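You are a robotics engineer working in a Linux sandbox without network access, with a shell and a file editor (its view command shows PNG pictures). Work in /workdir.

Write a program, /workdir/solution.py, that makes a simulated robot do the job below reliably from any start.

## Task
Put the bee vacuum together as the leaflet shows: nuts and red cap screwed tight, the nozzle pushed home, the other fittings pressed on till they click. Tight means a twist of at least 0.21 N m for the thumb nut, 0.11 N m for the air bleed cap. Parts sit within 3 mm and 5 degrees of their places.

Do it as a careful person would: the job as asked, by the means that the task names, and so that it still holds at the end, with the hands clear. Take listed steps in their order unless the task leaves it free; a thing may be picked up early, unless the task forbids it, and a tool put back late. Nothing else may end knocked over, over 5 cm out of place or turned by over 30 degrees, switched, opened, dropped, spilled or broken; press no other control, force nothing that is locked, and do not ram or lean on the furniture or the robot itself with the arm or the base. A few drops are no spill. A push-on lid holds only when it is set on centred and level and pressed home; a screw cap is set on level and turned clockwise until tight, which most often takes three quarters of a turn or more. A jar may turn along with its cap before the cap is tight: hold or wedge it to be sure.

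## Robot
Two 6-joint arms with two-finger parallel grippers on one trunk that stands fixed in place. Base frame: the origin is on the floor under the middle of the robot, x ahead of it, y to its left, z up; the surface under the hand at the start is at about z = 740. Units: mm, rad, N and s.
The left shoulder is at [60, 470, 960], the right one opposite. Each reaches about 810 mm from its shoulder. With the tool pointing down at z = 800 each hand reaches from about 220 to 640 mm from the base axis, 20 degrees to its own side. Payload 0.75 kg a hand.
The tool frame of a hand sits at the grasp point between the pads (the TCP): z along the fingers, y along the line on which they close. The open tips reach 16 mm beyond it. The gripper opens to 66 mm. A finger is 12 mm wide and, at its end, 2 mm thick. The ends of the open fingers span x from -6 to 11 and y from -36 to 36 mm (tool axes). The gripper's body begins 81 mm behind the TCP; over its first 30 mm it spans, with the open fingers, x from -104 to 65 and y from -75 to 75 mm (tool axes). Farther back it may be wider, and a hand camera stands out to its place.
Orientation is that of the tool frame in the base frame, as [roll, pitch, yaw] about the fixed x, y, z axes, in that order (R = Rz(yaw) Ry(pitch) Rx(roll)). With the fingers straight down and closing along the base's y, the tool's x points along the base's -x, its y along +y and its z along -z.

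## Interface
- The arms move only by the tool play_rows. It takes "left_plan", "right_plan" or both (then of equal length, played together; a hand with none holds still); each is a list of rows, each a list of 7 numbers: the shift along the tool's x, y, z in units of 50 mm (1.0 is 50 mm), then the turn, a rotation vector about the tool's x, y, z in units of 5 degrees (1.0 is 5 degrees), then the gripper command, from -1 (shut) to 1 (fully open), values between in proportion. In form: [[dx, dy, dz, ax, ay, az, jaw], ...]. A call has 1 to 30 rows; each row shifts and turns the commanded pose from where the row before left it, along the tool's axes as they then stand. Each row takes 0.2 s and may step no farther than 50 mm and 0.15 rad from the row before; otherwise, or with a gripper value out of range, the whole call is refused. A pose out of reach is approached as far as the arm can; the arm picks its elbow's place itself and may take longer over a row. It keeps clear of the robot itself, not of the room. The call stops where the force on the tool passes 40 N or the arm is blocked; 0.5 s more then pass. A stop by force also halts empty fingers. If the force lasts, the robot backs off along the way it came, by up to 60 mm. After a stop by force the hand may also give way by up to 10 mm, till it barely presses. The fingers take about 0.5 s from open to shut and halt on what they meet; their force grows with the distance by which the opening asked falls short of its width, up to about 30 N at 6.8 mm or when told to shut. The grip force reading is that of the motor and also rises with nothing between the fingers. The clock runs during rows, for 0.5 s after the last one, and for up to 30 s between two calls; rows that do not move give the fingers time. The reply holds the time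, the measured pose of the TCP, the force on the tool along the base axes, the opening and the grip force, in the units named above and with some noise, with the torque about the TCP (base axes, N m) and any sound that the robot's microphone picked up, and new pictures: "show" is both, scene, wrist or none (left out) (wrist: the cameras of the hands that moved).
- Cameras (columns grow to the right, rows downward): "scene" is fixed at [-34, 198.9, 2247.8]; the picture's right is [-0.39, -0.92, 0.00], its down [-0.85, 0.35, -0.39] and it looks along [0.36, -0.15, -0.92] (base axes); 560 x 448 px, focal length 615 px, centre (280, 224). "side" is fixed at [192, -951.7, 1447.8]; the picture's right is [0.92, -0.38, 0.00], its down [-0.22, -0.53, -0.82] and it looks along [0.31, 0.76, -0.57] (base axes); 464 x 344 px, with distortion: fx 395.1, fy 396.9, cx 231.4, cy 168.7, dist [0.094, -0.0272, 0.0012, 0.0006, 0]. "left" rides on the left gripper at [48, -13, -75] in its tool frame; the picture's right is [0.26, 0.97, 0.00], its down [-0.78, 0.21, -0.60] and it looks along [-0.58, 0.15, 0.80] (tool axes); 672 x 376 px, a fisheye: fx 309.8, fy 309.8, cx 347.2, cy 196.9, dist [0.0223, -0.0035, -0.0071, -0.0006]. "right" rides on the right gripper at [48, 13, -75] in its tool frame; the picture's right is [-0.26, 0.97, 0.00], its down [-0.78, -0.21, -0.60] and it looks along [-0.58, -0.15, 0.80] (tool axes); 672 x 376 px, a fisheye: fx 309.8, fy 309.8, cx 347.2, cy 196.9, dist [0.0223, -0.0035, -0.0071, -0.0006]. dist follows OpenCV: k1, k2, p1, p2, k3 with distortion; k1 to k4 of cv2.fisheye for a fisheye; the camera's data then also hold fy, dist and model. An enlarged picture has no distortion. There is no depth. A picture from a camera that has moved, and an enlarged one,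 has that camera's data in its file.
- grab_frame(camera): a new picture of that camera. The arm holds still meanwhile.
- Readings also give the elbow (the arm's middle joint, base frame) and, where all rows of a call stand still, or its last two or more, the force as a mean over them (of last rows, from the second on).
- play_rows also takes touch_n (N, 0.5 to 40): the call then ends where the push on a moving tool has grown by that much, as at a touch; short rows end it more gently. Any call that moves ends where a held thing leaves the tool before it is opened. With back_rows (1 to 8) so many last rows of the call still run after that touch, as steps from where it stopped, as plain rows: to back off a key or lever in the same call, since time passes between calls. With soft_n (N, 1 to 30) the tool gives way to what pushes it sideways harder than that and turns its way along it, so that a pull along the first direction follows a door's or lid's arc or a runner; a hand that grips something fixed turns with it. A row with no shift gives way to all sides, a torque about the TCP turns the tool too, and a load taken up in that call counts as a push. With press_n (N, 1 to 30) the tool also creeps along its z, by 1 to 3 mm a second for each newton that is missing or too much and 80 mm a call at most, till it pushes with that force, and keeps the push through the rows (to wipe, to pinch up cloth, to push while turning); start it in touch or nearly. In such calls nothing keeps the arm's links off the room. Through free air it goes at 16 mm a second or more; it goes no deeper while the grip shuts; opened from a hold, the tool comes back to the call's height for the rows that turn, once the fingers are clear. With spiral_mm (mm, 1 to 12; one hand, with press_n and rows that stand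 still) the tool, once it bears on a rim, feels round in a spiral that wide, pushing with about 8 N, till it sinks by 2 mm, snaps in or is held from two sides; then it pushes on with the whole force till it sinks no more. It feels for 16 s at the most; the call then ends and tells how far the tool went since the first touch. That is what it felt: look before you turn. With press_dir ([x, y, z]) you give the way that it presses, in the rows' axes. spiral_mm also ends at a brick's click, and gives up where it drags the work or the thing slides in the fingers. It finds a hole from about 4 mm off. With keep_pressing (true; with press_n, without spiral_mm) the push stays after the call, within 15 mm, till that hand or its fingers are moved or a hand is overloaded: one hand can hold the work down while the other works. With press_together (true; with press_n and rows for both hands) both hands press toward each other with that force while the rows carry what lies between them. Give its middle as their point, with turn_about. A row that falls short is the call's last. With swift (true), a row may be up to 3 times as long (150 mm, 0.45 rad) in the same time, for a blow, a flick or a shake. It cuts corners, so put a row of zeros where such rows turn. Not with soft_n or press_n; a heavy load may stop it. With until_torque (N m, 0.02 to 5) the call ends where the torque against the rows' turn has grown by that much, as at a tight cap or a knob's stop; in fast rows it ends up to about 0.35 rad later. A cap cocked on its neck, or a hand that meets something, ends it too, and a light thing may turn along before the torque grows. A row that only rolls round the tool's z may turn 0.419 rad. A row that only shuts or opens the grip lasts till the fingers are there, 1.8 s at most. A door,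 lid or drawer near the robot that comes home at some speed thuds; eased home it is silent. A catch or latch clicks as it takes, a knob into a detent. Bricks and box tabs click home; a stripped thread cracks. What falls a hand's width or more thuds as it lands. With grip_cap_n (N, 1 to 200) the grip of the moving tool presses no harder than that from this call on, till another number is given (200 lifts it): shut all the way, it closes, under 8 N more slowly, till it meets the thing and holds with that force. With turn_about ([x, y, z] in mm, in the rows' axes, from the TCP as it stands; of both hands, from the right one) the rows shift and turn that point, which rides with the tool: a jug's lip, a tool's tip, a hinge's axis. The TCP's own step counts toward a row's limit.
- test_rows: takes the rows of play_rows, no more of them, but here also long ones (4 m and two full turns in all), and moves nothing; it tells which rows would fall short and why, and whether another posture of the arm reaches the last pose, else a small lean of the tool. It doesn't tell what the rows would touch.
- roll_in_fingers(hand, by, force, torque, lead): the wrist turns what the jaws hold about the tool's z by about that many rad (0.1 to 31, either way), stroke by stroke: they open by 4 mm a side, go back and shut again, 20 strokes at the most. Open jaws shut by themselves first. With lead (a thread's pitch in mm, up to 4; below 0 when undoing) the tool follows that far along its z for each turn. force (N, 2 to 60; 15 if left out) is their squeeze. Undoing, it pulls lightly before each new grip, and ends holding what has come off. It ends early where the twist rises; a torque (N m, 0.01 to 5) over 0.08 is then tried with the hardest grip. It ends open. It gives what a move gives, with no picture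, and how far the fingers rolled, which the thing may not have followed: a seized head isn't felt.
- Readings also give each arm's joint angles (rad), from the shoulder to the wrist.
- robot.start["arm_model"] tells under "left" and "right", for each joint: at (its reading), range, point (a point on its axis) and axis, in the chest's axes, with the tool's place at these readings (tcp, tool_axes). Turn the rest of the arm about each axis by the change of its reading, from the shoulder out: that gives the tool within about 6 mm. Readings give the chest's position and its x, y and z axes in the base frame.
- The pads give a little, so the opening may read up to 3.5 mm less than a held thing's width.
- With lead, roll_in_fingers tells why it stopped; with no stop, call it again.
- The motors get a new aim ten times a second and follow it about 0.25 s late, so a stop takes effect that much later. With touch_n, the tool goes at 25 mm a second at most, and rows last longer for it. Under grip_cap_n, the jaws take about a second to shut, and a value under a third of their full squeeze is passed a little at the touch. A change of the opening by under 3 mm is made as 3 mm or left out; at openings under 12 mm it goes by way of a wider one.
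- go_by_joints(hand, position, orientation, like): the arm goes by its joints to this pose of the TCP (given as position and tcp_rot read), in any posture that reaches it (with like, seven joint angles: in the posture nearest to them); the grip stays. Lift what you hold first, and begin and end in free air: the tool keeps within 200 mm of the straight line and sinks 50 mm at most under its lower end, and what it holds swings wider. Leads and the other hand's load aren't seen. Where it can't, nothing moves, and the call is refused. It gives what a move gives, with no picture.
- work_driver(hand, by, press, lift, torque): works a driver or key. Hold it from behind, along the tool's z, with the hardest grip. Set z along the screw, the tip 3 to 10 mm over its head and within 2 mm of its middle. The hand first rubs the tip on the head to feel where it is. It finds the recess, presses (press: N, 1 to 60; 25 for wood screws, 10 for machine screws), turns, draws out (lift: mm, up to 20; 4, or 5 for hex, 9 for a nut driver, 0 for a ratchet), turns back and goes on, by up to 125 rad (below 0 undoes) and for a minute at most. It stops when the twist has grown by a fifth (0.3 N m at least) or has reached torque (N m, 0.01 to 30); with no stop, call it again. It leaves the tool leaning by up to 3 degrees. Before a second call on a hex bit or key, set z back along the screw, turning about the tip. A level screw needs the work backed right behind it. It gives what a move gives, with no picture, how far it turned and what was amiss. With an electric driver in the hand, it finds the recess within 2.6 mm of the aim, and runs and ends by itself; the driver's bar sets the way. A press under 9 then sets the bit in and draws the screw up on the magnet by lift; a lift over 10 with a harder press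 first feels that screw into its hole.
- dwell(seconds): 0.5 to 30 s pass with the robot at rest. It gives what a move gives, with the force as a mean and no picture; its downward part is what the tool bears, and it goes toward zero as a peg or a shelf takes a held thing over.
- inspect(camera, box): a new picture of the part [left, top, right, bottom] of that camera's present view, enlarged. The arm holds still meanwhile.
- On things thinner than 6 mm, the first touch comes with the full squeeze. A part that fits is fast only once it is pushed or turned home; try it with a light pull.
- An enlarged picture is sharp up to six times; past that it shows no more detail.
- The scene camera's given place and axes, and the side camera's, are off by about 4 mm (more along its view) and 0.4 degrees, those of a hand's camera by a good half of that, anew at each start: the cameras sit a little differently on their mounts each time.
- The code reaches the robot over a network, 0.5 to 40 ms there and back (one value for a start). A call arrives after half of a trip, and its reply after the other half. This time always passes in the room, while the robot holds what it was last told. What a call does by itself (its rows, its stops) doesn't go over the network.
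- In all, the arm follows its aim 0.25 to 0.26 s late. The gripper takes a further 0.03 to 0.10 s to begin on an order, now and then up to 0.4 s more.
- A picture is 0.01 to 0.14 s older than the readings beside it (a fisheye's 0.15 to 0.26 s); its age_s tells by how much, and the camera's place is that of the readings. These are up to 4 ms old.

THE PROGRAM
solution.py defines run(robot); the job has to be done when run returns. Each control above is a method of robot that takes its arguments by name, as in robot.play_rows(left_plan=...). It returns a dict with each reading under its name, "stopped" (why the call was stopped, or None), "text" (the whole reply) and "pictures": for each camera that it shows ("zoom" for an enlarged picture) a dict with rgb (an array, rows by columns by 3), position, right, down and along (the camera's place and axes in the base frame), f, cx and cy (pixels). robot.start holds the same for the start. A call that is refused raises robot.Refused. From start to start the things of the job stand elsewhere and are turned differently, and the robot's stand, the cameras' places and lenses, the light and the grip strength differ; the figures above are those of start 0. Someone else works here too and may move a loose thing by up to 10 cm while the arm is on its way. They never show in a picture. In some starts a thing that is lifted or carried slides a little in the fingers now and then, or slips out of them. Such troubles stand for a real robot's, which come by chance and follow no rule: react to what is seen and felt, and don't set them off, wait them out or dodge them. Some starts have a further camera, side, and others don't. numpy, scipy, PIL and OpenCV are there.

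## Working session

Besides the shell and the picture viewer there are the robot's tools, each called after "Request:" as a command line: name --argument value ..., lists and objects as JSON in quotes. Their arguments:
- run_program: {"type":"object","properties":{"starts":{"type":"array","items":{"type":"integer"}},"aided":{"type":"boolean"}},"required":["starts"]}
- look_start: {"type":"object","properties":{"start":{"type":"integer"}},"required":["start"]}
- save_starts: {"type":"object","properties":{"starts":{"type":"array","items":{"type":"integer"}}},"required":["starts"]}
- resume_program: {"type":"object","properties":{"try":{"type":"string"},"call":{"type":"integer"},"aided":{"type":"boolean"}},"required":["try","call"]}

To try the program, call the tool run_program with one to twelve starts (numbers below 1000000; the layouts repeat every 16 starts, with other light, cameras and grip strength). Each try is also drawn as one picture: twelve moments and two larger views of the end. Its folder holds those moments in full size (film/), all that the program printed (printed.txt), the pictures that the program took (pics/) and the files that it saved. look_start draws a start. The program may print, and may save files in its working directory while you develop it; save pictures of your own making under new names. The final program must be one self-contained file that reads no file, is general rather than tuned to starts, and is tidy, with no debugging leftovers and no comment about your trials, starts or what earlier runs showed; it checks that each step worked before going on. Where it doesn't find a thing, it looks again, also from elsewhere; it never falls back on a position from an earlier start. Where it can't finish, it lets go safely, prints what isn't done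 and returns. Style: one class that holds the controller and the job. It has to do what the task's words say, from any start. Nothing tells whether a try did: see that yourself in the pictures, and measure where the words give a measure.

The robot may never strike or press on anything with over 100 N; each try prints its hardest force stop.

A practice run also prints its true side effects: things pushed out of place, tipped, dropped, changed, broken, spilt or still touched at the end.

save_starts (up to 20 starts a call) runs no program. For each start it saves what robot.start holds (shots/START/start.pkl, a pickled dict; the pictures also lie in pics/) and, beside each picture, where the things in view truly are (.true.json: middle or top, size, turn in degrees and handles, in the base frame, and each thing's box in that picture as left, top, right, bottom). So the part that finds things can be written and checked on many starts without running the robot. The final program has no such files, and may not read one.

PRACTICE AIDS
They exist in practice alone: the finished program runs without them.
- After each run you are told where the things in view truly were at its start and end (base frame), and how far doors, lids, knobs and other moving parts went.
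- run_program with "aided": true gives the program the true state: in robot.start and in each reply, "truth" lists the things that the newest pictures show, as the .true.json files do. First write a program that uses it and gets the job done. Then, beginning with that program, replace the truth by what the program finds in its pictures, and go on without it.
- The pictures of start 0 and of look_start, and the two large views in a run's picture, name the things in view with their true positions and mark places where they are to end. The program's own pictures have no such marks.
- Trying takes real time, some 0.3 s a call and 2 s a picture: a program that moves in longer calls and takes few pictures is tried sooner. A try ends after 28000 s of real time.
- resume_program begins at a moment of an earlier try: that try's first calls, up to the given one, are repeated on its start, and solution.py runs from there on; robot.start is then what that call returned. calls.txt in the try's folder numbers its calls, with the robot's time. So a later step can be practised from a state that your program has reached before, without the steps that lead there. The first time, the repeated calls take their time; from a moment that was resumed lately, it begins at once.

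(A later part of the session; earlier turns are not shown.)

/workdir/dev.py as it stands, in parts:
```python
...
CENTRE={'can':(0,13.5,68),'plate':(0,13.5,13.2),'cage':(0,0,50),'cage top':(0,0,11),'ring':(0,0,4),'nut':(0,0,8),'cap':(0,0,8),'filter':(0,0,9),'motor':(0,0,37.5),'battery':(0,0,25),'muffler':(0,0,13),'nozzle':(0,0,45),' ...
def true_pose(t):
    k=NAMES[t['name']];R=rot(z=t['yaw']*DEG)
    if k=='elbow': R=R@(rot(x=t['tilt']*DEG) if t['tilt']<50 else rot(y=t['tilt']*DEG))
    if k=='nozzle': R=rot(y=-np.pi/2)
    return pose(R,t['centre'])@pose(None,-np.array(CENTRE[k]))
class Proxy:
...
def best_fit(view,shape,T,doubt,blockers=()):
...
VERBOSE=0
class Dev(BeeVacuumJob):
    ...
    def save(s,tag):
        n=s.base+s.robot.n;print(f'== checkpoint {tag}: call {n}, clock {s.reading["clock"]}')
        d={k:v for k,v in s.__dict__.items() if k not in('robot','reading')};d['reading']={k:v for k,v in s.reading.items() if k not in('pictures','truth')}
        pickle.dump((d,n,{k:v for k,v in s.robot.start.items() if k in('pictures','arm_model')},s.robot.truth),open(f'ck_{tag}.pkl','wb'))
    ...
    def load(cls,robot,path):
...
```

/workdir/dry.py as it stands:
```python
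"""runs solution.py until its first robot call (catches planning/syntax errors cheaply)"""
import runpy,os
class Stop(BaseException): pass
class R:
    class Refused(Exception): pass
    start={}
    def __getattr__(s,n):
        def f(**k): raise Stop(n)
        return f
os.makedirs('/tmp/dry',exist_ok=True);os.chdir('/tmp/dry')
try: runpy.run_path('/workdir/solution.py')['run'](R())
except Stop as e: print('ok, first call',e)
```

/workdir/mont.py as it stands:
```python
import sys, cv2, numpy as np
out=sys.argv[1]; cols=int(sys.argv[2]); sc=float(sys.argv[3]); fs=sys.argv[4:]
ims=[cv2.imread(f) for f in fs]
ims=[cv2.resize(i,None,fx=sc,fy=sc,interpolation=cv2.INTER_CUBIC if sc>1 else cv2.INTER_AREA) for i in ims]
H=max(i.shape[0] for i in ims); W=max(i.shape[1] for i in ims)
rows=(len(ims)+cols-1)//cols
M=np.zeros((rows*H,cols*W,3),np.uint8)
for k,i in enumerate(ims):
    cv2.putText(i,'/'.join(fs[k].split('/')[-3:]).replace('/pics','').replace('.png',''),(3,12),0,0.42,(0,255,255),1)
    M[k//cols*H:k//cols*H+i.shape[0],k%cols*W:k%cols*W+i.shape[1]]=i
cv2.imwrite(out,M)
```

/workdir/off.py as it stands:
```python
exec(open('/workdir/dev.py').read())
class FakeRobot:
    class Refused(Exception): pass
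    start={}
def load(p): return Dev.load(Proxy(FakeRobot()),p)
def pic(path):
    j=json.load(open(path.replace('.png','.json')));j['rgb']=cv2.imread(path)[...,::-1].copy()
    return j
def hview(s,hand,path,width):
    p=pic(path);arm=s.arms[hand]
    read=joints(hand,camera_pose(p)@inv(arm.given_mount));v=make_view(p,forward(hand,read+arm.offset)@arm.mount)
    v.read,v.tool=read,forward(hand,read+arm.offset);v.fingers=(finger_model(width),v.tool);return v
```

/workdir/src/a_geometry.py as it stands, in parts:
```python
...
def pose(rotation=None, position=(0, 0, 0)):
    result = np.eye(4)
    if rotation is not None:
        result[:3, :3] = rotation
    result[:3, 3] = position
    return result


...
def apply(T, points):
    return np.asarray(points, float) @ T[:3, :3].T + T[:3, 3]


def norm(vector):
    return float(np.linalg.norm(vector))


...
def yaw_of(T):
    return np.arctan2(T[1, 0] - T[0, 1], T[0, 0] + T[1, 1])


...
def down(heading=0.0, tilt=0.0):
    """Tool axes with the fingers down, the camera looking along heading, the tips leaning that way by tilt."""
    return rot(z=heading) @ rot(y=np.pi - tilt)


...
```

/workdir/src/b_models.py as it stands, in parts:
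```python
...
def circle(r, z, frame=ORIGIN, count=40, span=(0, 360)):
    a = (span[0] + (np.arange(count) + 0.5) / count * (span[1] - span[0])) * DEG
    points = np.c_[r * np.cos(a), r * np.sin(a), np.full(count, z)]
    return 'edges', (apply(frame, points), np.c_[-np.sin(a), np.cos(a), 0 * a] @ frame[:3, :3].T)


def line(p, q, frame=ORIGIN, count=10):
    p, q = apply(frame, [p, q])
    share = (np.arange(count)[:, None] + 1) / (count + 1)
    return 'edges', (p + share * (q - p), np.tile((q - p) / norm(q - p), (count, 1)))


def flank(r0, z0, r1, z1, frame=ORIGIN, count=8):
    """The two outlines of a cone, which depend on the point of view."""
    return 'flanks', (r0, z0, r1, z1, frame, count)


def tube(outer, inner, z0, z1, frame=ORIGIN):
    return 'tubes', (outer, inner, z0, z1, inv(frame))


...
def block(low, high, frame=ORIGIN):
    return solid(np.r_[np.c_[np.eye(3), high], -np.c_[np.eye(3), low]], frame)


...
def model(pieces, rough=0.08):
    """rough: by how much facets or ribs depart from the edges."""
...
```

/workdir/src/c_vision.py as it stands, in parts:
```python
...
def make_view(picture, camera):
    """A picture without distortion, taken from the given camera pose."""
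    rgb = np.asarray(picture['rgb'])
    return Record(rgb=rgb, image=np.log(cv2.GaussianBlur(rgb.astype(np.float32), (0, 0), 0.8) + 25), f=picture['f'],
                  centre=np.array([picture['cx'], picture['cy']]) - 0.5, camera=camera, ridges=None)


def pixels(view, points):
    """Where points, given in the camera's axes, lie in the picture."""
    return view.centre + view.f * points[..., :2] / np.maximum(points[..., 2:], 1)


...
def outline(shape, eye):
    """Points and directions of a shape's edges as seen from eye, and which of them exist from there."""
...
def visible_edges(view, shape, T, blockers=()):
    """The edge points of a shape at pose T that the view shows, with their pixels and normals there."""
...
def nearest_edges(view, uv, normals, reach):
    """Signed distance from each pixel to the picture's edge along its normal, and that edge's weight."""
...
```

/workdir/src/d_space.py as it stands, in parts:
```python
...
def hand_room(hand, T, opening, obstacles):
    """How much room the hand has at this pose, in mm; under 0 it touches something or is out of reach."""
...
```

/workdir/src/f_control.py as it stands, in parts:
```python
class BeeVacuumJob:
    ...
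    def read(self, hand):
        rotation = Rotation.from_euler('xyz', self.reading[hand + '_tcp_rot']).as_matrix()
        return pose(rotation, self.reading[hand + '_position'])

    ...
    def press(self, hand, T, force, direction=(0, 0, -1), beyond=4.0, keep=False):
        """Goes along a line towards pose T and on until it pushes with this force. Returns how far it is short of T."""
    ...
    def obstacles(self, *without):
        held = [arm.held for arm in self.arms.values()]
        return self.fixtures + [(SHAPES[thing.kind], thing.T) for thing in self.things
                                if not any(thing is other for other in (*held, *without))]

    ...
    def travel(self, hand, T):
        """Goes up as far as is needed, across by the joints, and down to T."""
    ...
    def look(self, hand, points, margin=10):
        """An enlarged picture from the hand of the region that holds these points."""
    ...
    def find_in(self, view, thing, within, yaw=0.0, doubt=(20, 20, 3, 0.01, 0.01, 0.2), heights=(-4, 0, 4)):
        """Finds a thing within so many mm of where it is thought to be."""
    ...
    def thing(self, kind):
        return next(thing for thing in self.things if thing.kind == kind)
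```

View /workdir/start0/pics/000_scene.png

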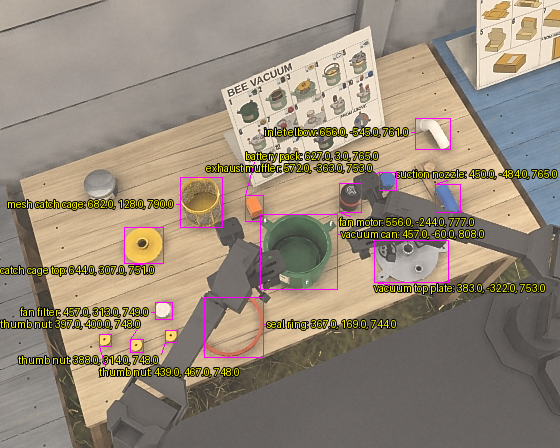

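View /workdir/v/lay.png

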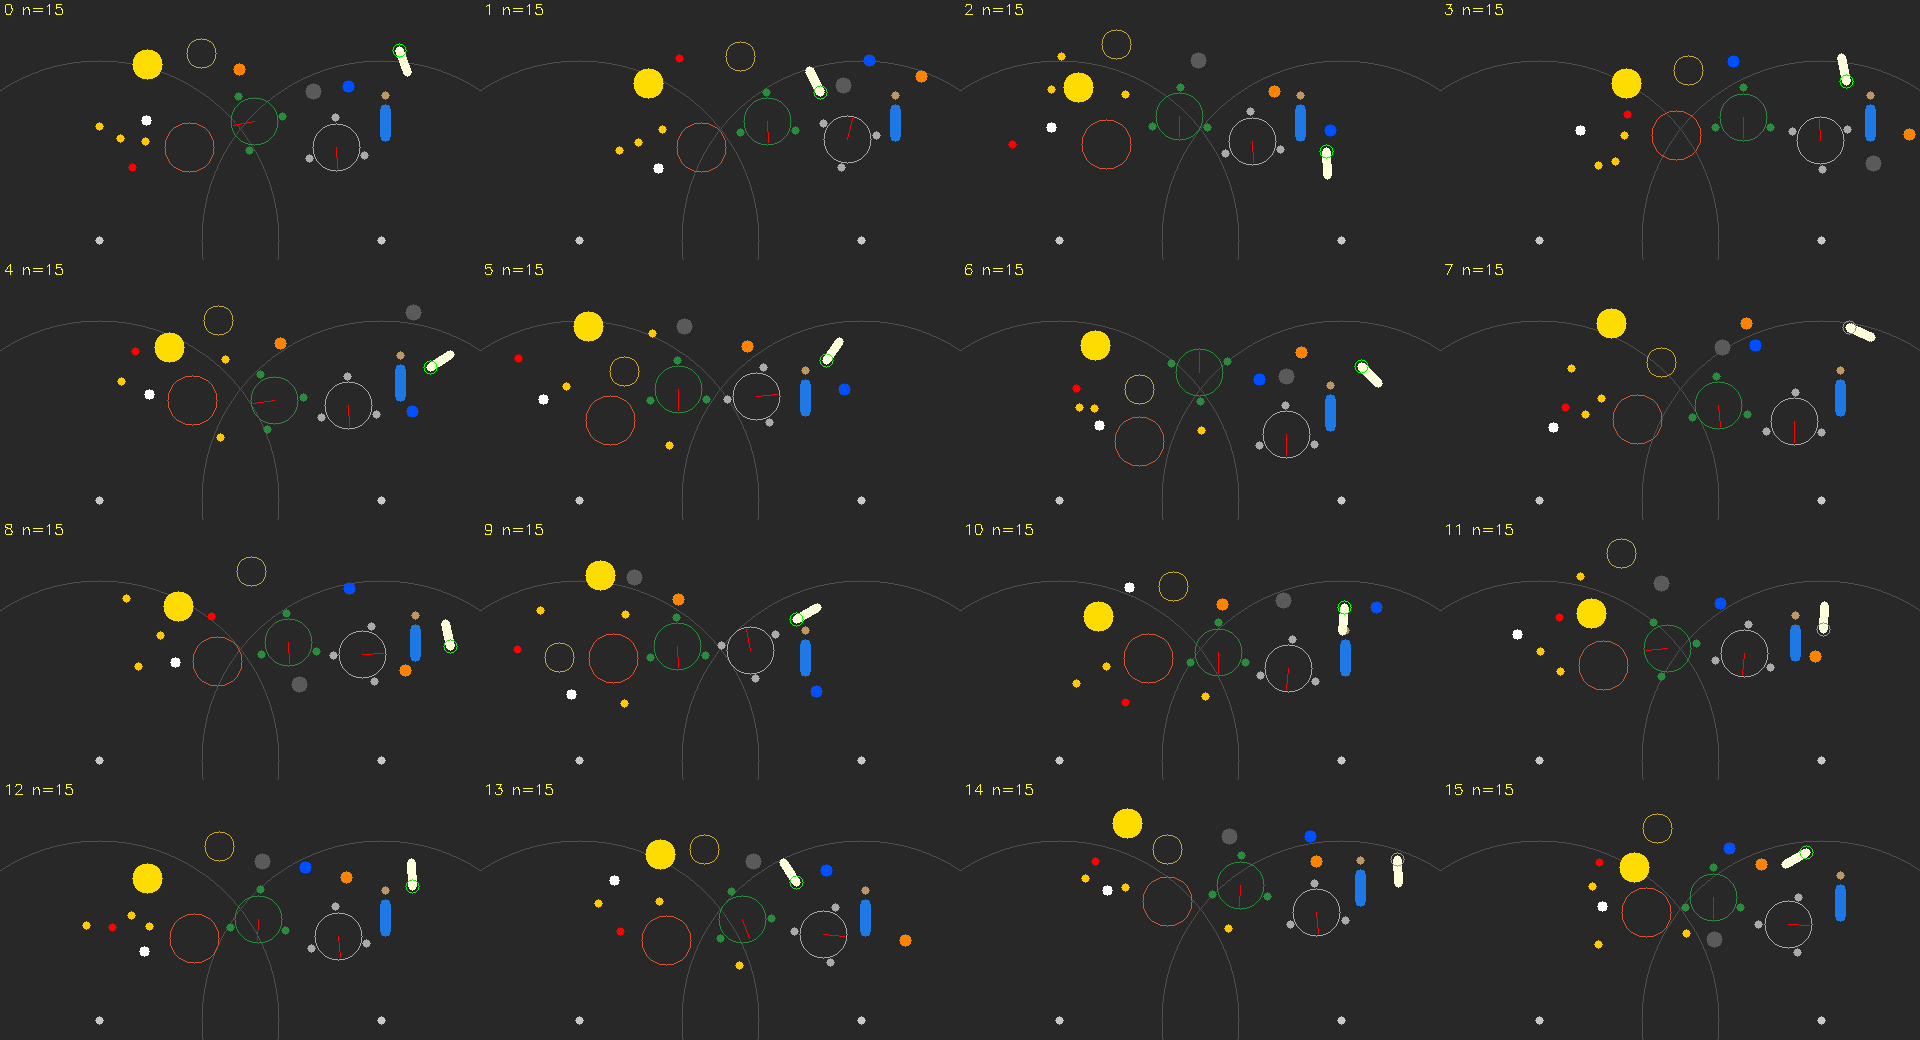

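```bash
cd /workdir && ls v runs/039_start4 runs/039_start4/ov shots/4 shots/4/pics && python3 -c "
import json
for t in json.load(open('shots/4/pics/000_scene.true.json')) : print(t)
" | head -40
```

```text
runs/039_start4:
calls.txt
ck_battery.pkl
ck_battery_over.pkl
ck_muffler.pkl
ck_muffler_over.pkl
film
film.png
ov
pics
printed.txt
solution.py

runs/039_start4/ov:
000.jpg
001.jpg
002.jpg
003.jpg
004.jpg
005.jpg
006.jpg
007.jpg
008.jpg
009.jpg
010.jpg
011.jpg
012.jpg
013.jpg
014.jpg
015.jpg
016.jpg
017.jpg
018.jpg
019.jpg
020.jpg
021.jpg

shots/4:
pics
start.pkl

shots/4/pics:
000_left.json
000_left.png
000_left.true.json
000_right.json
000_right.png
000_right.true.json
000_scene.json
000_scene.png
000_scene.true.json
000_side.json
000_side.png
000_side.true.json

v:
a.png
b.png
lay.png
m.png
ov
time_s
things
```

```bash
cd /workdir && ls runs | head -80; ls runs/001*/ runs/001*/pics runs/002*/pics | head -60; python3 -c "
import json
for n in range(16):
  for t in json.load(open(f'shots/{n}/pics/000_scene.true.json'))['things'] :
    if t['name'] in ('inlet elbow','suction nozzle'): print(n,{k:v for k,v in t.items() if k not in('box',)})
" | head -40
```

```text
002_start0
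003_start0
004_start0
004_start10
004_start13
005_start0
005_start12
005_start20
005_start7
006_start13
006_start6
006_start7
007_start0
008_start0
009_start4
010_start4
011_start4
012_start0
013_start4
014_start4
015_start4
016_start4
017_start4
018_start4
019_start4
020_start4
021_start4
022_start4
023_start4
024_start4
025_start4
026_start4
027_start4
028_start4
029_start4
030_start4
031_start4
032_start4
033_start4
034_start4
035_start4
036_start4
037_start4
038_start4
039_start4
runs/002_start0/pics:
000_left.json
000_left.png
000_right.json
000_right.png
000_scene.json
000_scene.png
000_side.json
000_side.png
001_zoom.json
001_zoom.png
002_zoom.json
002_zoom.png
003_zoom.json
003_zoom.png
004_zoom.json
004_zoom.png
005_zoom.json
005_zoom.png
006_zoom.json
006_zoom.png
007_zoom.json
007_zoom.png
008_zoom.json
008_zoom.png
009_zoom.json
009_zoom.png
010_zoom.json
010_zoom.png
011_zoom.json
011_zoom.png
0 {'name': 'suction nozzle', 'centre': [450.0, -484.0, 765.0], 'size': [34.0, 34.0, 90.0], 'yaw': -90.0, 'tilt': 90, 'foot_top_z': [747.0, 783.0]}
0 {'name': 'inlet elbow', 'centre': [656.0, -545.0, 761.0], 'size': [37.0, 94.0, 69.0], 'yaw': -68.0, 'tilt': 37, 'foot_top_z': [706.0, 817.0]}
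1 {'name': 'suction nozzle', 'centre': [450.0, -584.0, 765.0], 'size': [34.0, 34.0, 90.0], 'yaw': -90.0, 'tilt': 90, 'foot_top_z': [747.0, 783.0]}
1 {'name': 'inlet elbow', 'centre': [588.0, -316.0, 761.0], 'size': [37.0, 94.0, 69.0], 'yaw': 117.0, 'tilt': 37, 'foot_top_z': [706.0, 817.0]}
2 {'name': 'suction nozzle', 'centre': [450.0, -334.0, 765.0], 'size': [34.0, 34.0, 90.0], 'yaw': -90.0, 'tilt': 90, 'foot_top_z': [747.0, 783.0]}
2 {'name': 'inlet elbow', 'centre': [316.0, -424.0, 761.0], 'size': [37.0, 94.0, 69.0], 'yaw': -89.0, 'tilt': 37, 'foot_top_z': [706.0, 817.0]}
3 {'name': 'suction nozzle', 'centre': [450.0, -634.0, 765.0], 'size': [34.0, 34.0, 90.0], 'yaw': -90.0, 'tilt': 90, 'foot_top_z': [747.0, 783.0]}
3 {'name': 'inlet elbow', 'centre': [628.0, -546.0, 761.0], 'size': [37.0, 94.0, 69.0], 'yaw': 101.0, 'tilt': 37, 'foot_top_z': [706.0, 817.0]}
4 {'name': 'suction nozzle', 'centre': [450.0, -534.0, 765.0], 'size': [34.0, 34.0, 90.0], 'yaw': -90.0, 'tilt': 90, 'foot_top_z': [747.0, 783.0]}
4 {'name': 'inlet elbow', 'centre': [524.0, -667.0, 761.0], 'size': [37.0, 94.0, 69.0], 'yaw': 33.0, 'tilt': 37, 'foot_top_z': [706.0, 817.0]}
5 {'name': 'suction nozzle', 'centre': [400.0, -284.0, 765.0], 'size': [34.0, 34.0, 90.0], 'yaw': -90.0, 'tilt': 90, 'foot_top_z': [747.0, 783.0]}
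5 {'name': 'inlet elbow', 'centre': [557.0, -377.0, 761.0], 'size': [37.0, 94.0, 69.0], 'yaw': 55.0, 'tilt': 37, 'foot_top_z': [706.0, 817.0]}
6 {'name': 'suction nozzle', 'centre': [350.0, -434.0, 765.0], 'size': [34.0, 34.0, 90.0], 'yaw': -90.0, 'tilt': 90, 'foot_top_z': [747.0, 783.0]}
6 {'name': 'inlet elbow', 'centre': [476.0, -566.0, 761.0], 'size': [37.0, 94.0, 69.0], 'yaw': -46.0, 'tilt': 37, 'foot_top_z': [706.0, 817.0]}
7 {'name': 'suction nozzle', 'centre': [400.0, -534.0, 765.0], 'size': [34.0, 34.0, 90.0], 'yaw': -90.0, 'tilt': 90, 'foot_top_z': [747.0, 783.0]}
7 {'name': 'inlet elbow', 'centre': [618.0, -601.0, 761.0], 'size': [37.0, 94.0, 69.0], 'yaw': -23.0, 'tilt': 37, 'foot_top_z': [706.0, 817.0]}
8 {'name': 'suction nozzle', 'centre': [450.0, -584.0, 765.0], 'size': [34.0, 34.0, 90.0], 'yaw': -90.0, 'tilt': 90, 'foot_top_z': [747.0, 783.0]}
8 {'name': 'inlet elbow', 'centre': [476.0, -694.0, 761.0], 'size': [37.0, 94.0, 69.0], 'yaw': 102.0, 'tilt': 37, 'foot_top_z': [706.0, 817.0]}
9 {'name': 'suction nozzle', 'centre': [400.0, -284.0, 765.0], 'size': [34.0, 34.0, 90.0], 'yaw': -90.0, 'tilt': 90, 'foot_top_z': [747.0, 783.0]}
9 {'name': 'inlet elbow', 'centre': [548.0, -291.0, 757.0], 'size': [37.0, 94.0, 69.0], 'yaw': 28.0, 'tilt': 99, 'foot_top_z': [733.0, 780.0]}
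10 {'name': 'suction nozzle', 'centre': [400.0, -484.0, 765.0], 'size': [34.0, 34.0, 90.0], 'yaw': -90.0, 'tilt': 90, 'foot_top_z': [747.0, 783.0]}
10 {'name': 'inlet elbow', 'centre': [528.0, -479.0, 769.0], 'size': [37.0, 94.0, 69.0], 'yaw': -95.0, 'tilt': 21, 'foot_top_z': [719.0, 819.0]}
11 {'name': 'suction nozzle', 'centre': [450.0, -384.0, 765.0], 'size': [34.0, 34.0, 90.0], 'yaw': -90.0, 'tilt': 90, 'foot_top_z': [747.0, 783.0]}
11 {'name': 'inlet elbow', 'centre': [534.0, -479.0, 761.0], 'size': [37.0, 94.0, 69.0], 'yaw': 87.0, 'tilt': 37, 'foot_top_z': [706.0, 817.0]}
12 {'name': 'suction nozzle', 'centre': [400.0, -484.0, 765.0], 'size': [34.0, 34.0, 90.0], 'yaw': -90.0, 'tilt': 90, 'foot_top_z': [747.0, 783.0]}
12 {'name': 'inlet elbow', 'centre': [544.0, -573.0, 761.0], 'size': [37.0, 94.0, 69.0], 'yaw': 94.0, 'tilt': 37, 'foot_top_z': [706.0, 817.0]}
13 {'name': 'suction nozzle', 'centre': [400.0, -484.0, 765.0], 'size': [34.0, 34.0, 90.0], 'yaw': -90.0, 'tilt': 90, 'foot_top_z': [747.0, 783.0]}
13 {'name': 'inlet elbow', 'centre': [551.0, -233.0, 757.0], 'size': [37.0, 94.0, 69.0], 'yaw': 121.0, 'tilt': 98, 'foot_top_z': [734.0, 780.0]}
14 {'name': 'suction nozzle', 'centre': [500.0, -534.0, 765.0], 'size': [34.0, 34.0, 90.0], 'yaw': -90.0, 'tilt': 90, 'foot_top_z': [747.0, 783.0]}
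14 {'name': 'inlet elbow', 'centre': [556.0, -659.0, 761.0], 'size': [37.0, 94.0, 69.0], 'yaw': -88.0, 'tilt': 37, 'foot_top_z': [706.0, 817.0]}
15 {'name': 'suction nozzle', 'centre': [450.0, -534.0, 765.0], 'size': [34.0, 34.0, 90.0], 'yaw': -90.0, 'tilt': 90, 'foot_top_z': [747.0, 783.0]}
15 {'name': 'inlet elbow', 'centre': [598.0, -388.0, 761.0], 'size': [37.0, 94.0, 69.0], 'yaw': -152.0, 'tilt': 37, 'foot_top_z': [706.0, 817.0]}ls: cannot access 'runs/001*/': No such file or directory
ls: cannot access 'runs/001*/pics': No such file or directory
```

```bash
cd /workdir && python3 mont.py v/a.png 5 0.55 runs/002_start0/pics/0*_zoom.png runs/003_start0/pics/0*_zoom.png; ls runs/002_start0/pics/*_zoom.png runs/003_start0/pics/*_zoom.png | wc -l
```

```text
14
```

View /workdir/v/a.png

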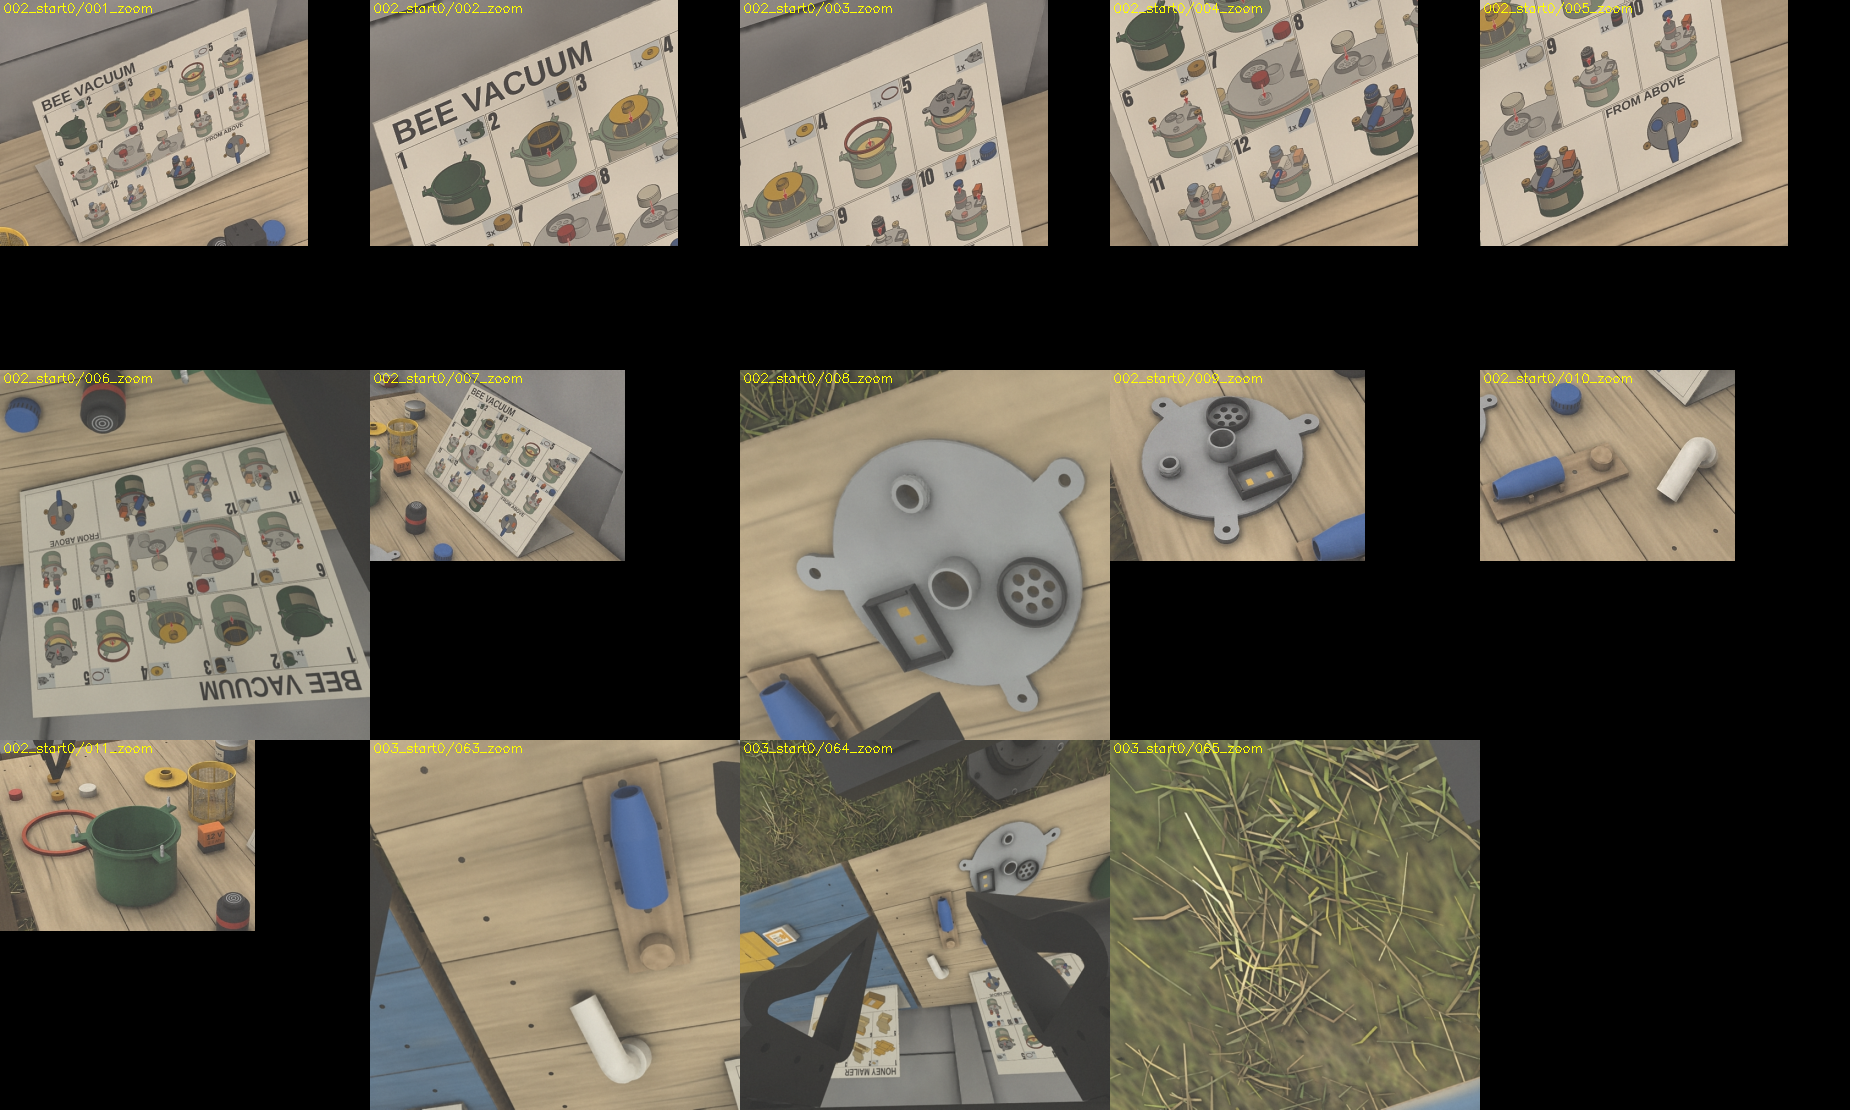

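```bash
cd /workdir
cat > solution.py <<'E'
exec(open('/workdir/dev.py').read())
def run(robot):
    global VERBOSE
    s=Dev.load(Proxy(robot),'/workdir/runs/039_start4/ck_muffler.pkl');VERBOSE=1
    h='right';nz=s.thing('nozzle');el=s.thing('elbow');views=[]
    print(robot.start.get('arm_model') or s.robot.start['arm_model'])
    s.arms[h].opening=66
    for th,P,hd,tilt,d in ((nz,nz.T[:3,3]+[-20,0,0],0,0,150),(nz,nz.T[:3,3]+[-20,0,0],1.4,0.3,150),(nz,nz.T[:3,3]+[-20,0,0],-1.4,0.3,150),(nz,nz.T[:3,3]+[0,0,0],0,-0.4,170),(el,apply(el.T,CENTRE['elbow']),0,0,150),(el,apply(el.T,CENTRE['elbow']),-1.2,0.2,150)):
        R=down(hd,tilt);T=pose(R,P-R@(48-0.5*d*1.3,0,0.85*d*1.3-75));print(hand_room(h,T,66,s.obstacles()))
        s.travel(h,T);v=s.look(h,P+(90 if th is nz else 55)*np.r_[np.eye(3)[:2],-np.eye(3)[:2]],0)
        f=s.find_in(v,th,12,0.05,(5,5,5,.1,.1,.1));views.append((v.rgb,v.f,v.centre,v.camera,f.T));print(gap(true_pose(s.robot.truth[th.kind][0]),f.T)*[1,1,1,1/DEG,1/DEG,1/DEG])
    pickle.dump(views,open('views.pkl','wb'));s.save('looked')
E
python3 dry.py
```

```text
{'left': {'at': [0.97215, 0.60144, 0.0, 0.84718, 0.0014, 1.71042, 0.96779], 'range': [[-3.05433, 3.05433], [-1.81514, 1.22173], [0.0, 0.0], [0.03491, 3.10669], [-3.05433, 3.05433], [-1.8326, 2.19911], [-3.05433, 3.05433]], 'point': [[60.0, 470.0, -48.1], [60.0, 470.0, 0.0], [60.0, 470.0, 0.0], [183.3, 289.2, 213.7], [295.2, 125.2, 238.0], [351.1, 43.2, 250.2], [350.0, 44.6, 145.5]], 'axis': [[0.0, 0.0, -1.0], [0.8261, 0.5635, 0.0], [0.0, 0.0, 0.0], [0.8261, 0.5635, 0.0], [-0.5593, 0.8199, -0.1219], [0.8262, 0.5634, -0.0014], [0.011, -0.0136, 0.9998]], 'slides': [False, False, False, False, False, False, False], 'tcp': [349.0, 45.9, 50.5], 'tool_axes': [[-0.9999, 0.0037, 0.0103], [0.0038, 0.9999,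 0.0136], [-0.0102, 0.0136, -0.9999]]}, 'right': {'at': [0.36076, -0.1117, 0.0, 1.67848, 0.0, 1.58738, 0.35919], 'range': [[-3.05433, 3.05433], [-1.81514, 1.22173], [0.0, 0.0], [0.03491, 3.10669], [-3.05433, 3.05433], [-1.8326, 2.19911], [-3.05433, 3.05433]], 'point': [[60.0, -470.0, -48.0], [60.0, -470.0, 0.0], [60.0, -470.0, 0.0], [84.1, -460.9, 304.8], [271.2, -390.3, 305.6], [364.7, -355.0, 306.0], [363.5, -355.5, 201.2]], 'axis': [[0.0, 0.0, 1.0], [-0.353, 0.9356, 0.0], [0.0, 0.0, 0.0], [-0.353, 0.9356, 0.0], [0.9356, 0.353, 0.0041], [-0.353, 0.9356, -0.0001], [-0.0116, -0.0045, -0.9999]], 'slides': [False, False, False, False, False, False, False], 'tcp': [362.5, -355.9, 106.3], 'tool_axes': [[-0.9999, -0.0008, 0.0108], [-0.0008, 1.0, -0.0045], [-0.0108, -0.0045, -0.9999]]}}
40.0
ok, first call play_rows
```

Request:
resume_program --try "039_start4" --call 925 --aided true

```text
start 4: the program ran to its end; ended at 1465 s after 15 calls; force stops 0; side effects: none; picture: runs/040_start4/film.png
truly, at the start (base frame, mm): vacuum can middle [392.0, -127.0, 808.0], turned -173.0 degrees; mesh catch cage middle [659.0, 71.0, 790.0], turned -175.0 degrees; seal ring middle [392.0, 157.0, 744.0], turned -83.0 degrees; vacuum top plate middle [388.0, -362.0, 753.0], turned -87.0 degrees; fan filter middle [411.0, 303.0, 749.0], turned 109.0 degrees; suction nozzle middle [450.0, -534.0, 765.0], turned -90.0 degrees; catch cage top middle [570.0, 236.0, 751.0], turned -72.0 degrees; thumb nut middle [527.0, 50.0, 748.0], turned 92.0 degrees; thumb nut middle [456.0, 396.0, 748.0], turned -51.0 degrees; thumb nut middle [268.0, 64.0, 748.0], turned -101.0 degrees; air bleed cap middle [554.0, 350.0, 748.0], turned -16.0 degrees; fan motor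 middle [684.0, -578.0, 777.0], turned 127.0 degrees; exhaust muffler middle [356.0, -574.0, 753.0], turned -10.0 degrees; battery pack middle [583.0, -134.0, 765.0], turned -6.0 degrees; inlet elbow middle [524.0, -667.0, 761.0], turned 33.0 degrees
truly, at the end (base frame, mm): vacuum can middle [395.0, 82.0, 808.0], turned 21.0 degrees; seal ring middle [401.0, 69.0, 859.0], turned 97.0 degrees; vacuum top plate middle [395.0, 83.0, 876.0], turned 21.0 degrees; suction nozzle middle [450.0, -534.0, 765.0], turned -90.0 degrees; thumb nut middle [365.0, 161.0, 877.0], turned 171.0 degrees; thumb nut middle [325.0, 5.0, 877.0], turned -80.0 degrees; thumb nut middle [497.0, 71.0, 877.0], turned 156.0 degrees; air bleed cap middle [420.0, 16.0, 877.0], turned 114.0 degrees; fan motor middle [350.0, 77.0, 907.0], turned -160.0 degrees; exhaust muffler middle [350.0, 77.0, 947.0], turned -84.0 degrees; battery pack middle [438.0, 106.0, 895.0], turned -160.0 degrees; inlet elbow middle [524.0, -667.0, 761.0], turned 33.0 degrees; bee vacuum leaflet middle [818.0, -306.0, 873.0], turned -92.0 degrees
{'left': {'at': [0.97215, 0.60144, 0.0, 0.84718, 0.0014, 1.71042, 0.96779], 'range': [[-3.05433, 3.05433], [-1.81514, 1.22173], [0.0, 0.0], [0.03491, 3.10669], [-3.05433, 3.05433], [-1.8326, 2.19911], [-3.05433, 3.05433]], 'point': [[60.0, 470.0, -48.1], [60.0, 470.0, 0.0], [60.0, 470.0, 0.0], [183.3, 289.2, 213.7], [295.2, 125.2, 238.0], [351.1, 43.2, 250.2], [350.0, 44.6, 145.5]], 'axis': [[0.0, 0.0, -1.0], [0.8261, 0.5635, 0.0], [0.0, 0.0, 0.0], [0.8261, 0.5635, 0.0], [-0.5593, 0.8199, -0.1219], [0.8262, 0.5634, -0.0014], [0.011, -0.0136, 0.9998]], 'slides': [False, False, False, False, False, False, False], 'tcp': [349.0, 45.9, 50.5], 'tool_axes': [[-0.9999, 0.0037, 0.0103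], [0.0038, 0.9999, 0.0136], [-0.0102, 0.0136, -0.9999]]}, 'right': {'at': [0.36076, -0.1117, 0.0, 1.67848, 0.0, 1.58738, 0.35919], 'range': [[-3.05433, 3.05433], [-1.81514, 1.22173], [0.0, 0.0], [0.03491, 3.10669], [-3.05433, 3.05433], [-1.8326, 2.19911], [-3.05433, 3.05433]], 'point': [[60.0, -470.0, -48.0], [60.0, -470.0, 0.0], [60.0, -470.0, 0.0], [84.1, -460.9, 304.8], [271.2, -390.3, 305.6], [364.7, -355.0, 306.0], [363.5, -355.5, 201.2]], 'axis': [[0.0, 0.0, 1.0], [-0.353, 0.9356, 0.0], [0.0, 0.0, 0.0], [-0.353, 0.9356, 0.0], [0.9356, 0.353, 0.0041], [-0.353, 0.9356, -0.0001], [-0.0116, -0.0045, -0.9999]], 'slides': [False, False, False, False, False, False, False], 'tcp': [362.5, -355.9, 106.3], 'tool_axes': [[-0.9999, -0.0008, 0.0108], [-0.0008, 1.0, -0.0045], [-0.0108, -0.0045, -0.9999]]}}
40.0
    fit ov000 nozzle 0.94 n106 [ 500.2 -531.4  764.4] lean 91.2
[-0.57  2.59 -5.22  0.02 -1.16 -0.89]
40.0
    fit ov001 nozzle 0.98 n50 [ 498.7 -531.7  764.4] lean 90.1
[-0.62  2.3  -3.7  -0.09 -0.09 -0.  ]
40.0
    fit ov002 nozzle 0.97 n63 [ 499.8 -532.3  763.6] lean 89.6
[-1.38  1.72 -4.84 -0.33  0.4   0.  ]
40.0
    fit ov003 nozzle 1.00 n76 [ 499.9 -531.1  763.6] lean 90.2
[-1.41  2.87 -4.9   0.02 -0.19 -0.  ]
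40.0
    fit ov004 elbow 0.97 n112 [ 504.9 -629.   750.4] lean 37.1
[ 4.71 -1.11  0.6   0.06  0.47  0.1 ]
40.0
    fit ov005 elbow 0.89 n102 [ 505.  -629.7  750.9] lean 37.2
[ 4.36 -1.32  1.35  0.24  0.37  0.03]
== checkpoint looked: call 940, clock 1464.7
```

```bash
cd /workdir && python3 mont.py v/a.png 3 0.9 runs/040_start4/ov/00*.jpg
```

```text
(no output)
```

View /workdir/v/a.png

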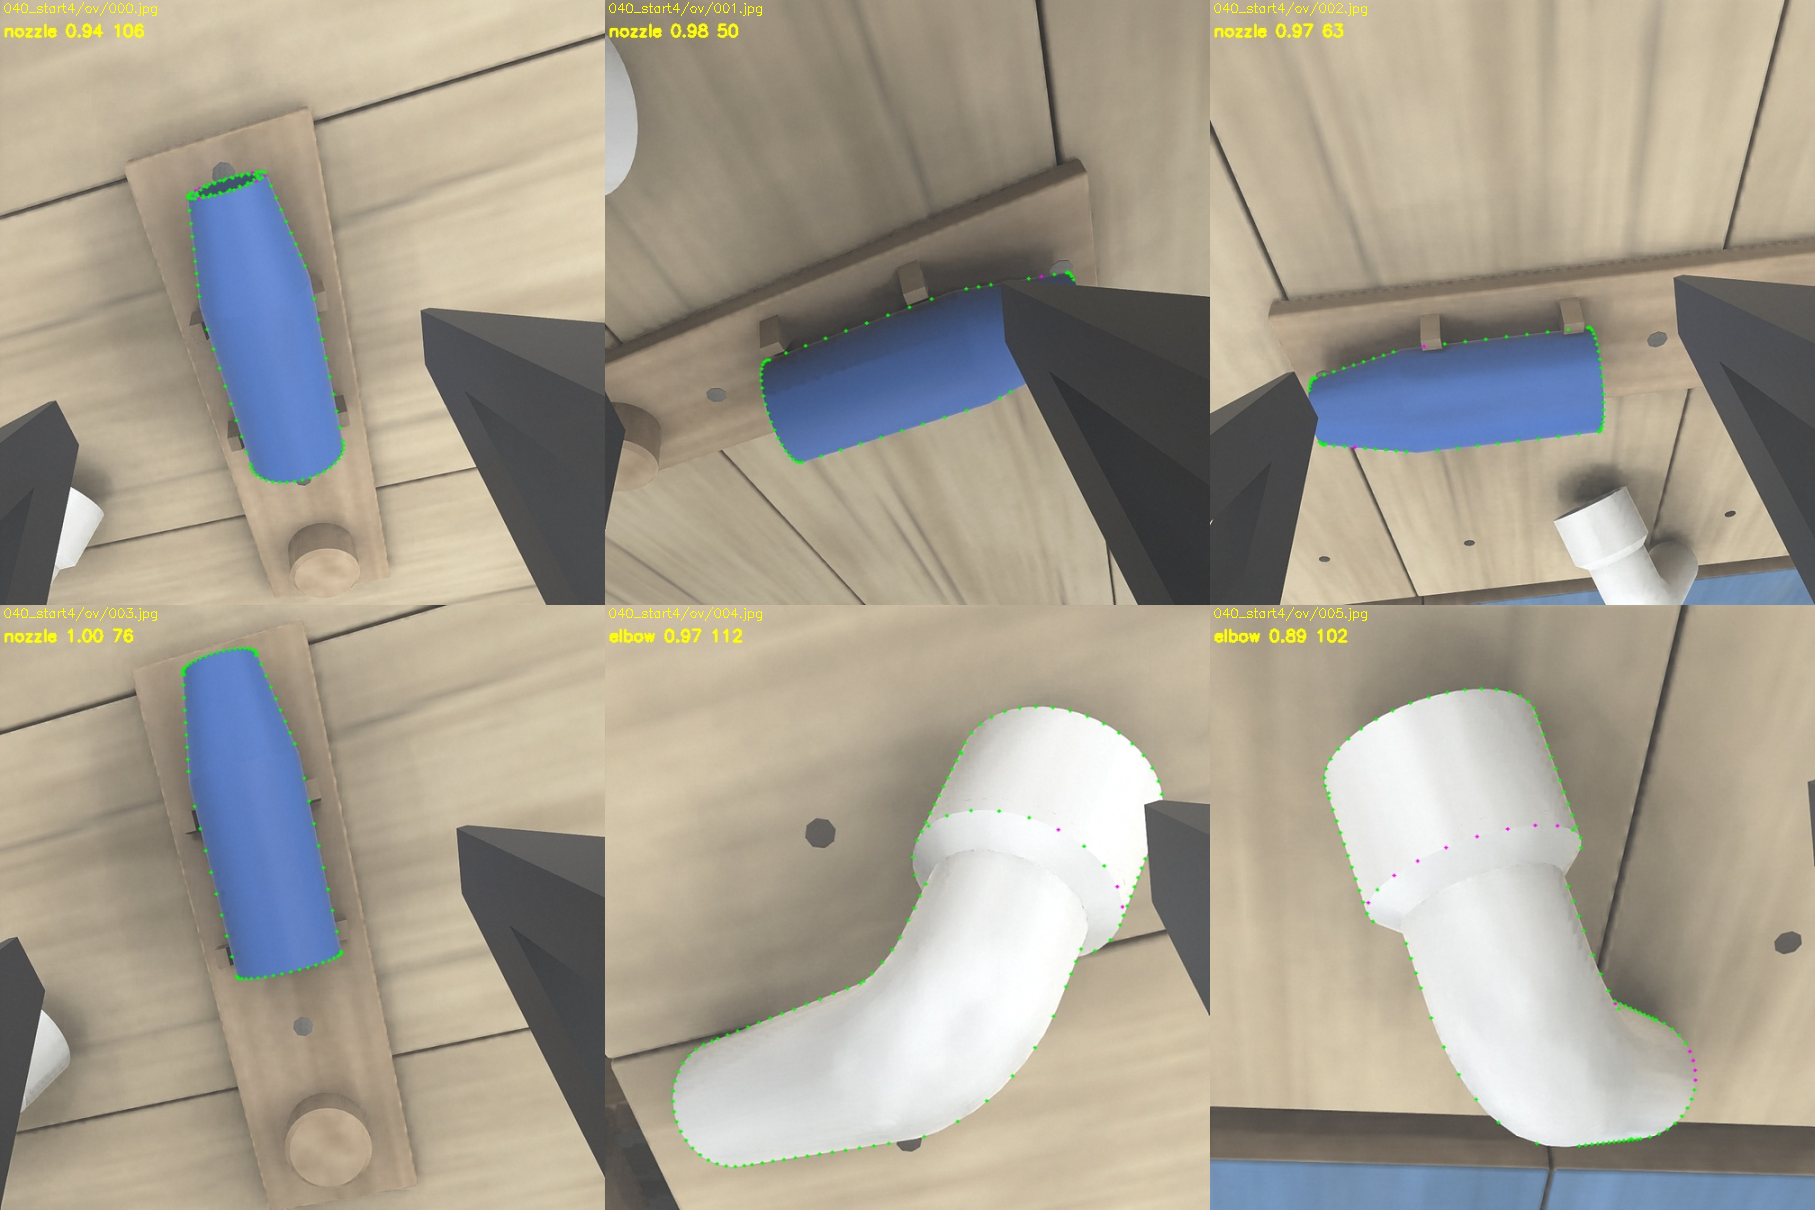

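```bash
cd /workdir && cat > m_board.py <<'E'
exec(open('/workdir/off.py').read())
V=pickle.load(open('runs/040_start4/views.pkl','rb'))
views=[]
for rgb,f,c,cam,T in V[:4]:
    v=make_view(dict(rgb=rgb,f=f,cx=c[0]+.5,cy=c[1]+.5),cam);v.N=T;views.append(v)
def ray(i,u):
    v=views[i];u=(np.array(u)-[(i%3)*605,(i//3)*605])/.9;d=v.camera[:3,:3]@np.r_[(u-v.centre)/v.f,1];return v.camera[:3,3]-v.N[:3,3],d/norm(d)
def tri(*obs):
    A=0;b=0
    for i,u in obs: o,d=ray(i,u);M=np.eye(3)-np.outer(d,d);A=A+M;b=b+M@o
    return np.linalg.solve(A,b)
print('corner',tri((0,(126,163)),(3,(135,671)),(1,(1086,172))))
print('corner',tri((0,(312,109)),(3,(303,623)),(2,(1270,316))))
print('far corner',tri((0,(388,577)),(3,(416,1184))))
print('peg top',tri((0,(326,571)),(3,(330,1147))))
print('screw',tri((1,(716,394)),(3,(303,1026)),(2,(1657,339))))
print('screw',tri((0,(222,171)),(1,(1061,268))))
print('post',tri((0,(342,404)),(2,(1572,305))),tri((0,(320,298)),(2,(1430,320))))
def board(p):
    x0,x1,w,zt,px,r,zp=p
    return model([block((x0,-w,0),(x1,w,zt))]+[line((x0,y,zt),(x1,y,zt),count=30) for y in(-w,w)]+[line((x,-w,zt),(x,w,zt)) for x in(x0,x1)]+[tube(r,0,zt,zp,at(px)),circle(r,zp,at(px)),circle(r,zt,at(px),20),flank(r,zt,r,zp,at(px),5)],.15)
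p0=np.array([-103,68,22,8,47,14,22.])
for reach in(12,8,5,3,3):
    data=[]
    for v in views:
        B=at(*v.N[:2,3],v.N[2,3]-25);sh=board(p0);eye=apply(inv(B),v.camera[:3,3]);P,t,ex=outline(sh,eye)
        P2,uv,nn=visible_edges(v,sh,B,[(SHAPES['nozzle'],v.N)]);idx=[np.argmin(np.linalg.norm(P-q,axis=1)) for q in P2]
        d,w=nearest_edges(v,uv,nn,reach);data.append((v,B,eye,idx,nn,(uv*nn).sum(1)+d,w))
    def res(p):
        sh=board(p);return np.concatenate([w*(wa-(pixels(v,apply(inv(v.camera)@B,outline(sh,eye)[0][idx]))*nn).sum(1)) for v,B,eye,idx,nn,wa,w in data])
    p0=least_squares(res,p0,loss='cauchy',f_scale=1.5).x;print(p0)
for i,v in enumerate(views):
    r=best_fit(v,board(p0),at(*v.N[:2,3],v.N[2,3]-25),(2,2,1,.005,.005,.02),[(SHAPES['nozzle'],v.N)]);print(r.share,r.T[:3,3],yaw_of(r.T)/DEG)
E
rm -rf ov; python3 m_board.py; python3 mont.py v/a.png 2 0.7 ov/00*.jpg
```

```text
corner [-99.85 -28.06 -18.8 ]
corner [-99.16  26.63 -17.72]
far corner [ 92.03  25.83 -17.35]
peg top [65.29 -0.51 -2.68]
screw [ 25.07  -1.29 -16.88]
screw [-90.79  -1.33 -17.41]
post [ -5.46  19.46 -15.44] [-49.06  19.76 -14.04]
[-100.14   64.75   20.54    7.43   47.18   12.6    21.91]
[-100.08   63.51   19.98    7.2    47.07   12.47   21.76]
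[-100.07   63.02   20.1     7.32   47.07   12.52   21.79]
[-100.06   63.17   20.28    7.51   47.07   12.54   21.57]
[-100.08   62.55   20.03    7.25   47.07   12.53   21.55]
0.325 [ 500.03 -531.    742.39] -0.5012612685755851
0.2897196261682243 [ 498.87 -531.07  739.1 ] -0.8327781318953142
0.3063063063063063 [ 499.65 -532.45  738.46] -0.009030388033459564
0.24193548387096775 [ 500.06 -530.91  738.52] -0.23784342384486087
```

View /workdir/v/a.png

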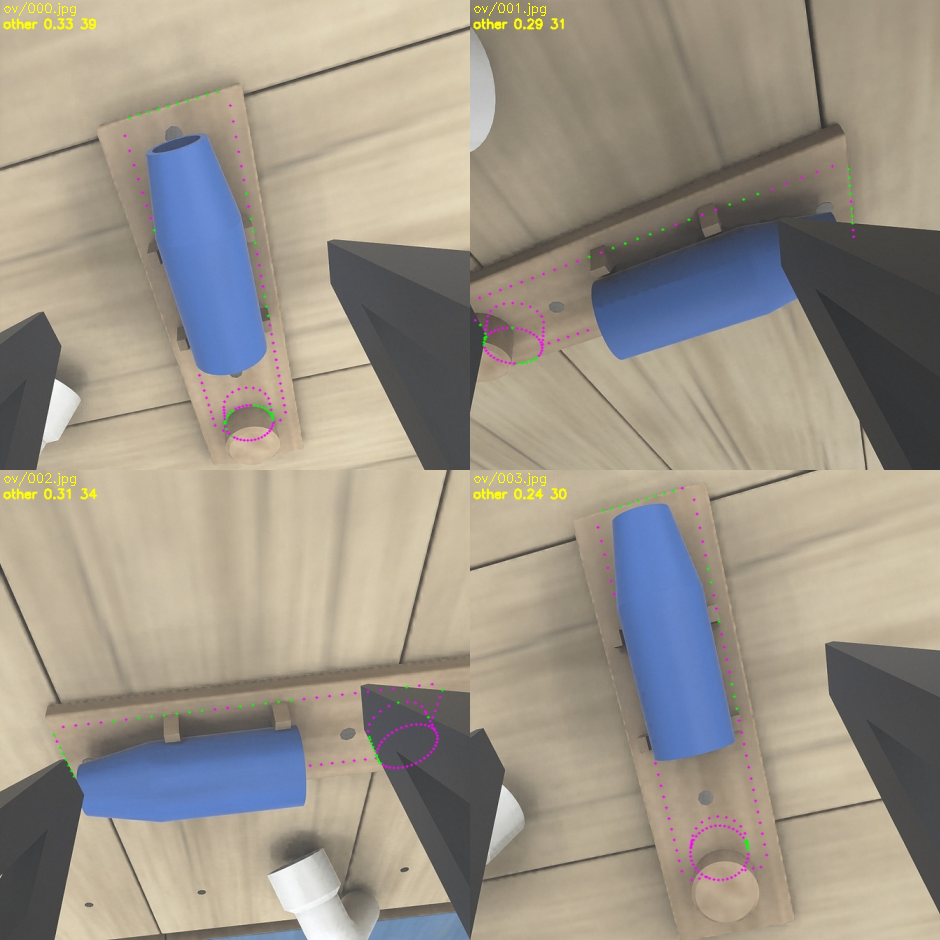

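```bash
cd /workdir && sed -i 's/p0=np.array(\[-103,68,22,8,47,14,22.\])/p0=np.array([-99.5,92,27.5,7.5,65.3,14,22.])/; s/for reach in(12,8,5,3,3)/for reach in(8,6,5,3,3)/' m_board.py; rm -rf ov; python3 m_board.py | tail -6; python3 mont.py v/a.png 2 0.7 ov/00*.jpg
```

```text
[-100.08   92.94   26.58    7.15   64.78   13.94   23.76]
[-100.09   92.94   26.57    7.15   64.78   13.93   23.76]
0.6131386861313869 [ 500.22 -531.57  739.12] -0.22303161299034804
0.6103896103896104 [ 498.58 -533.39  739.31] 0.5076496666858012
0.36904761904761907 [ 499.49 -532.51  738.33] -0.017042799372233595
0.6071428571428571 [ 499.79 -531.28  738.51] -0.15397603347741087
```

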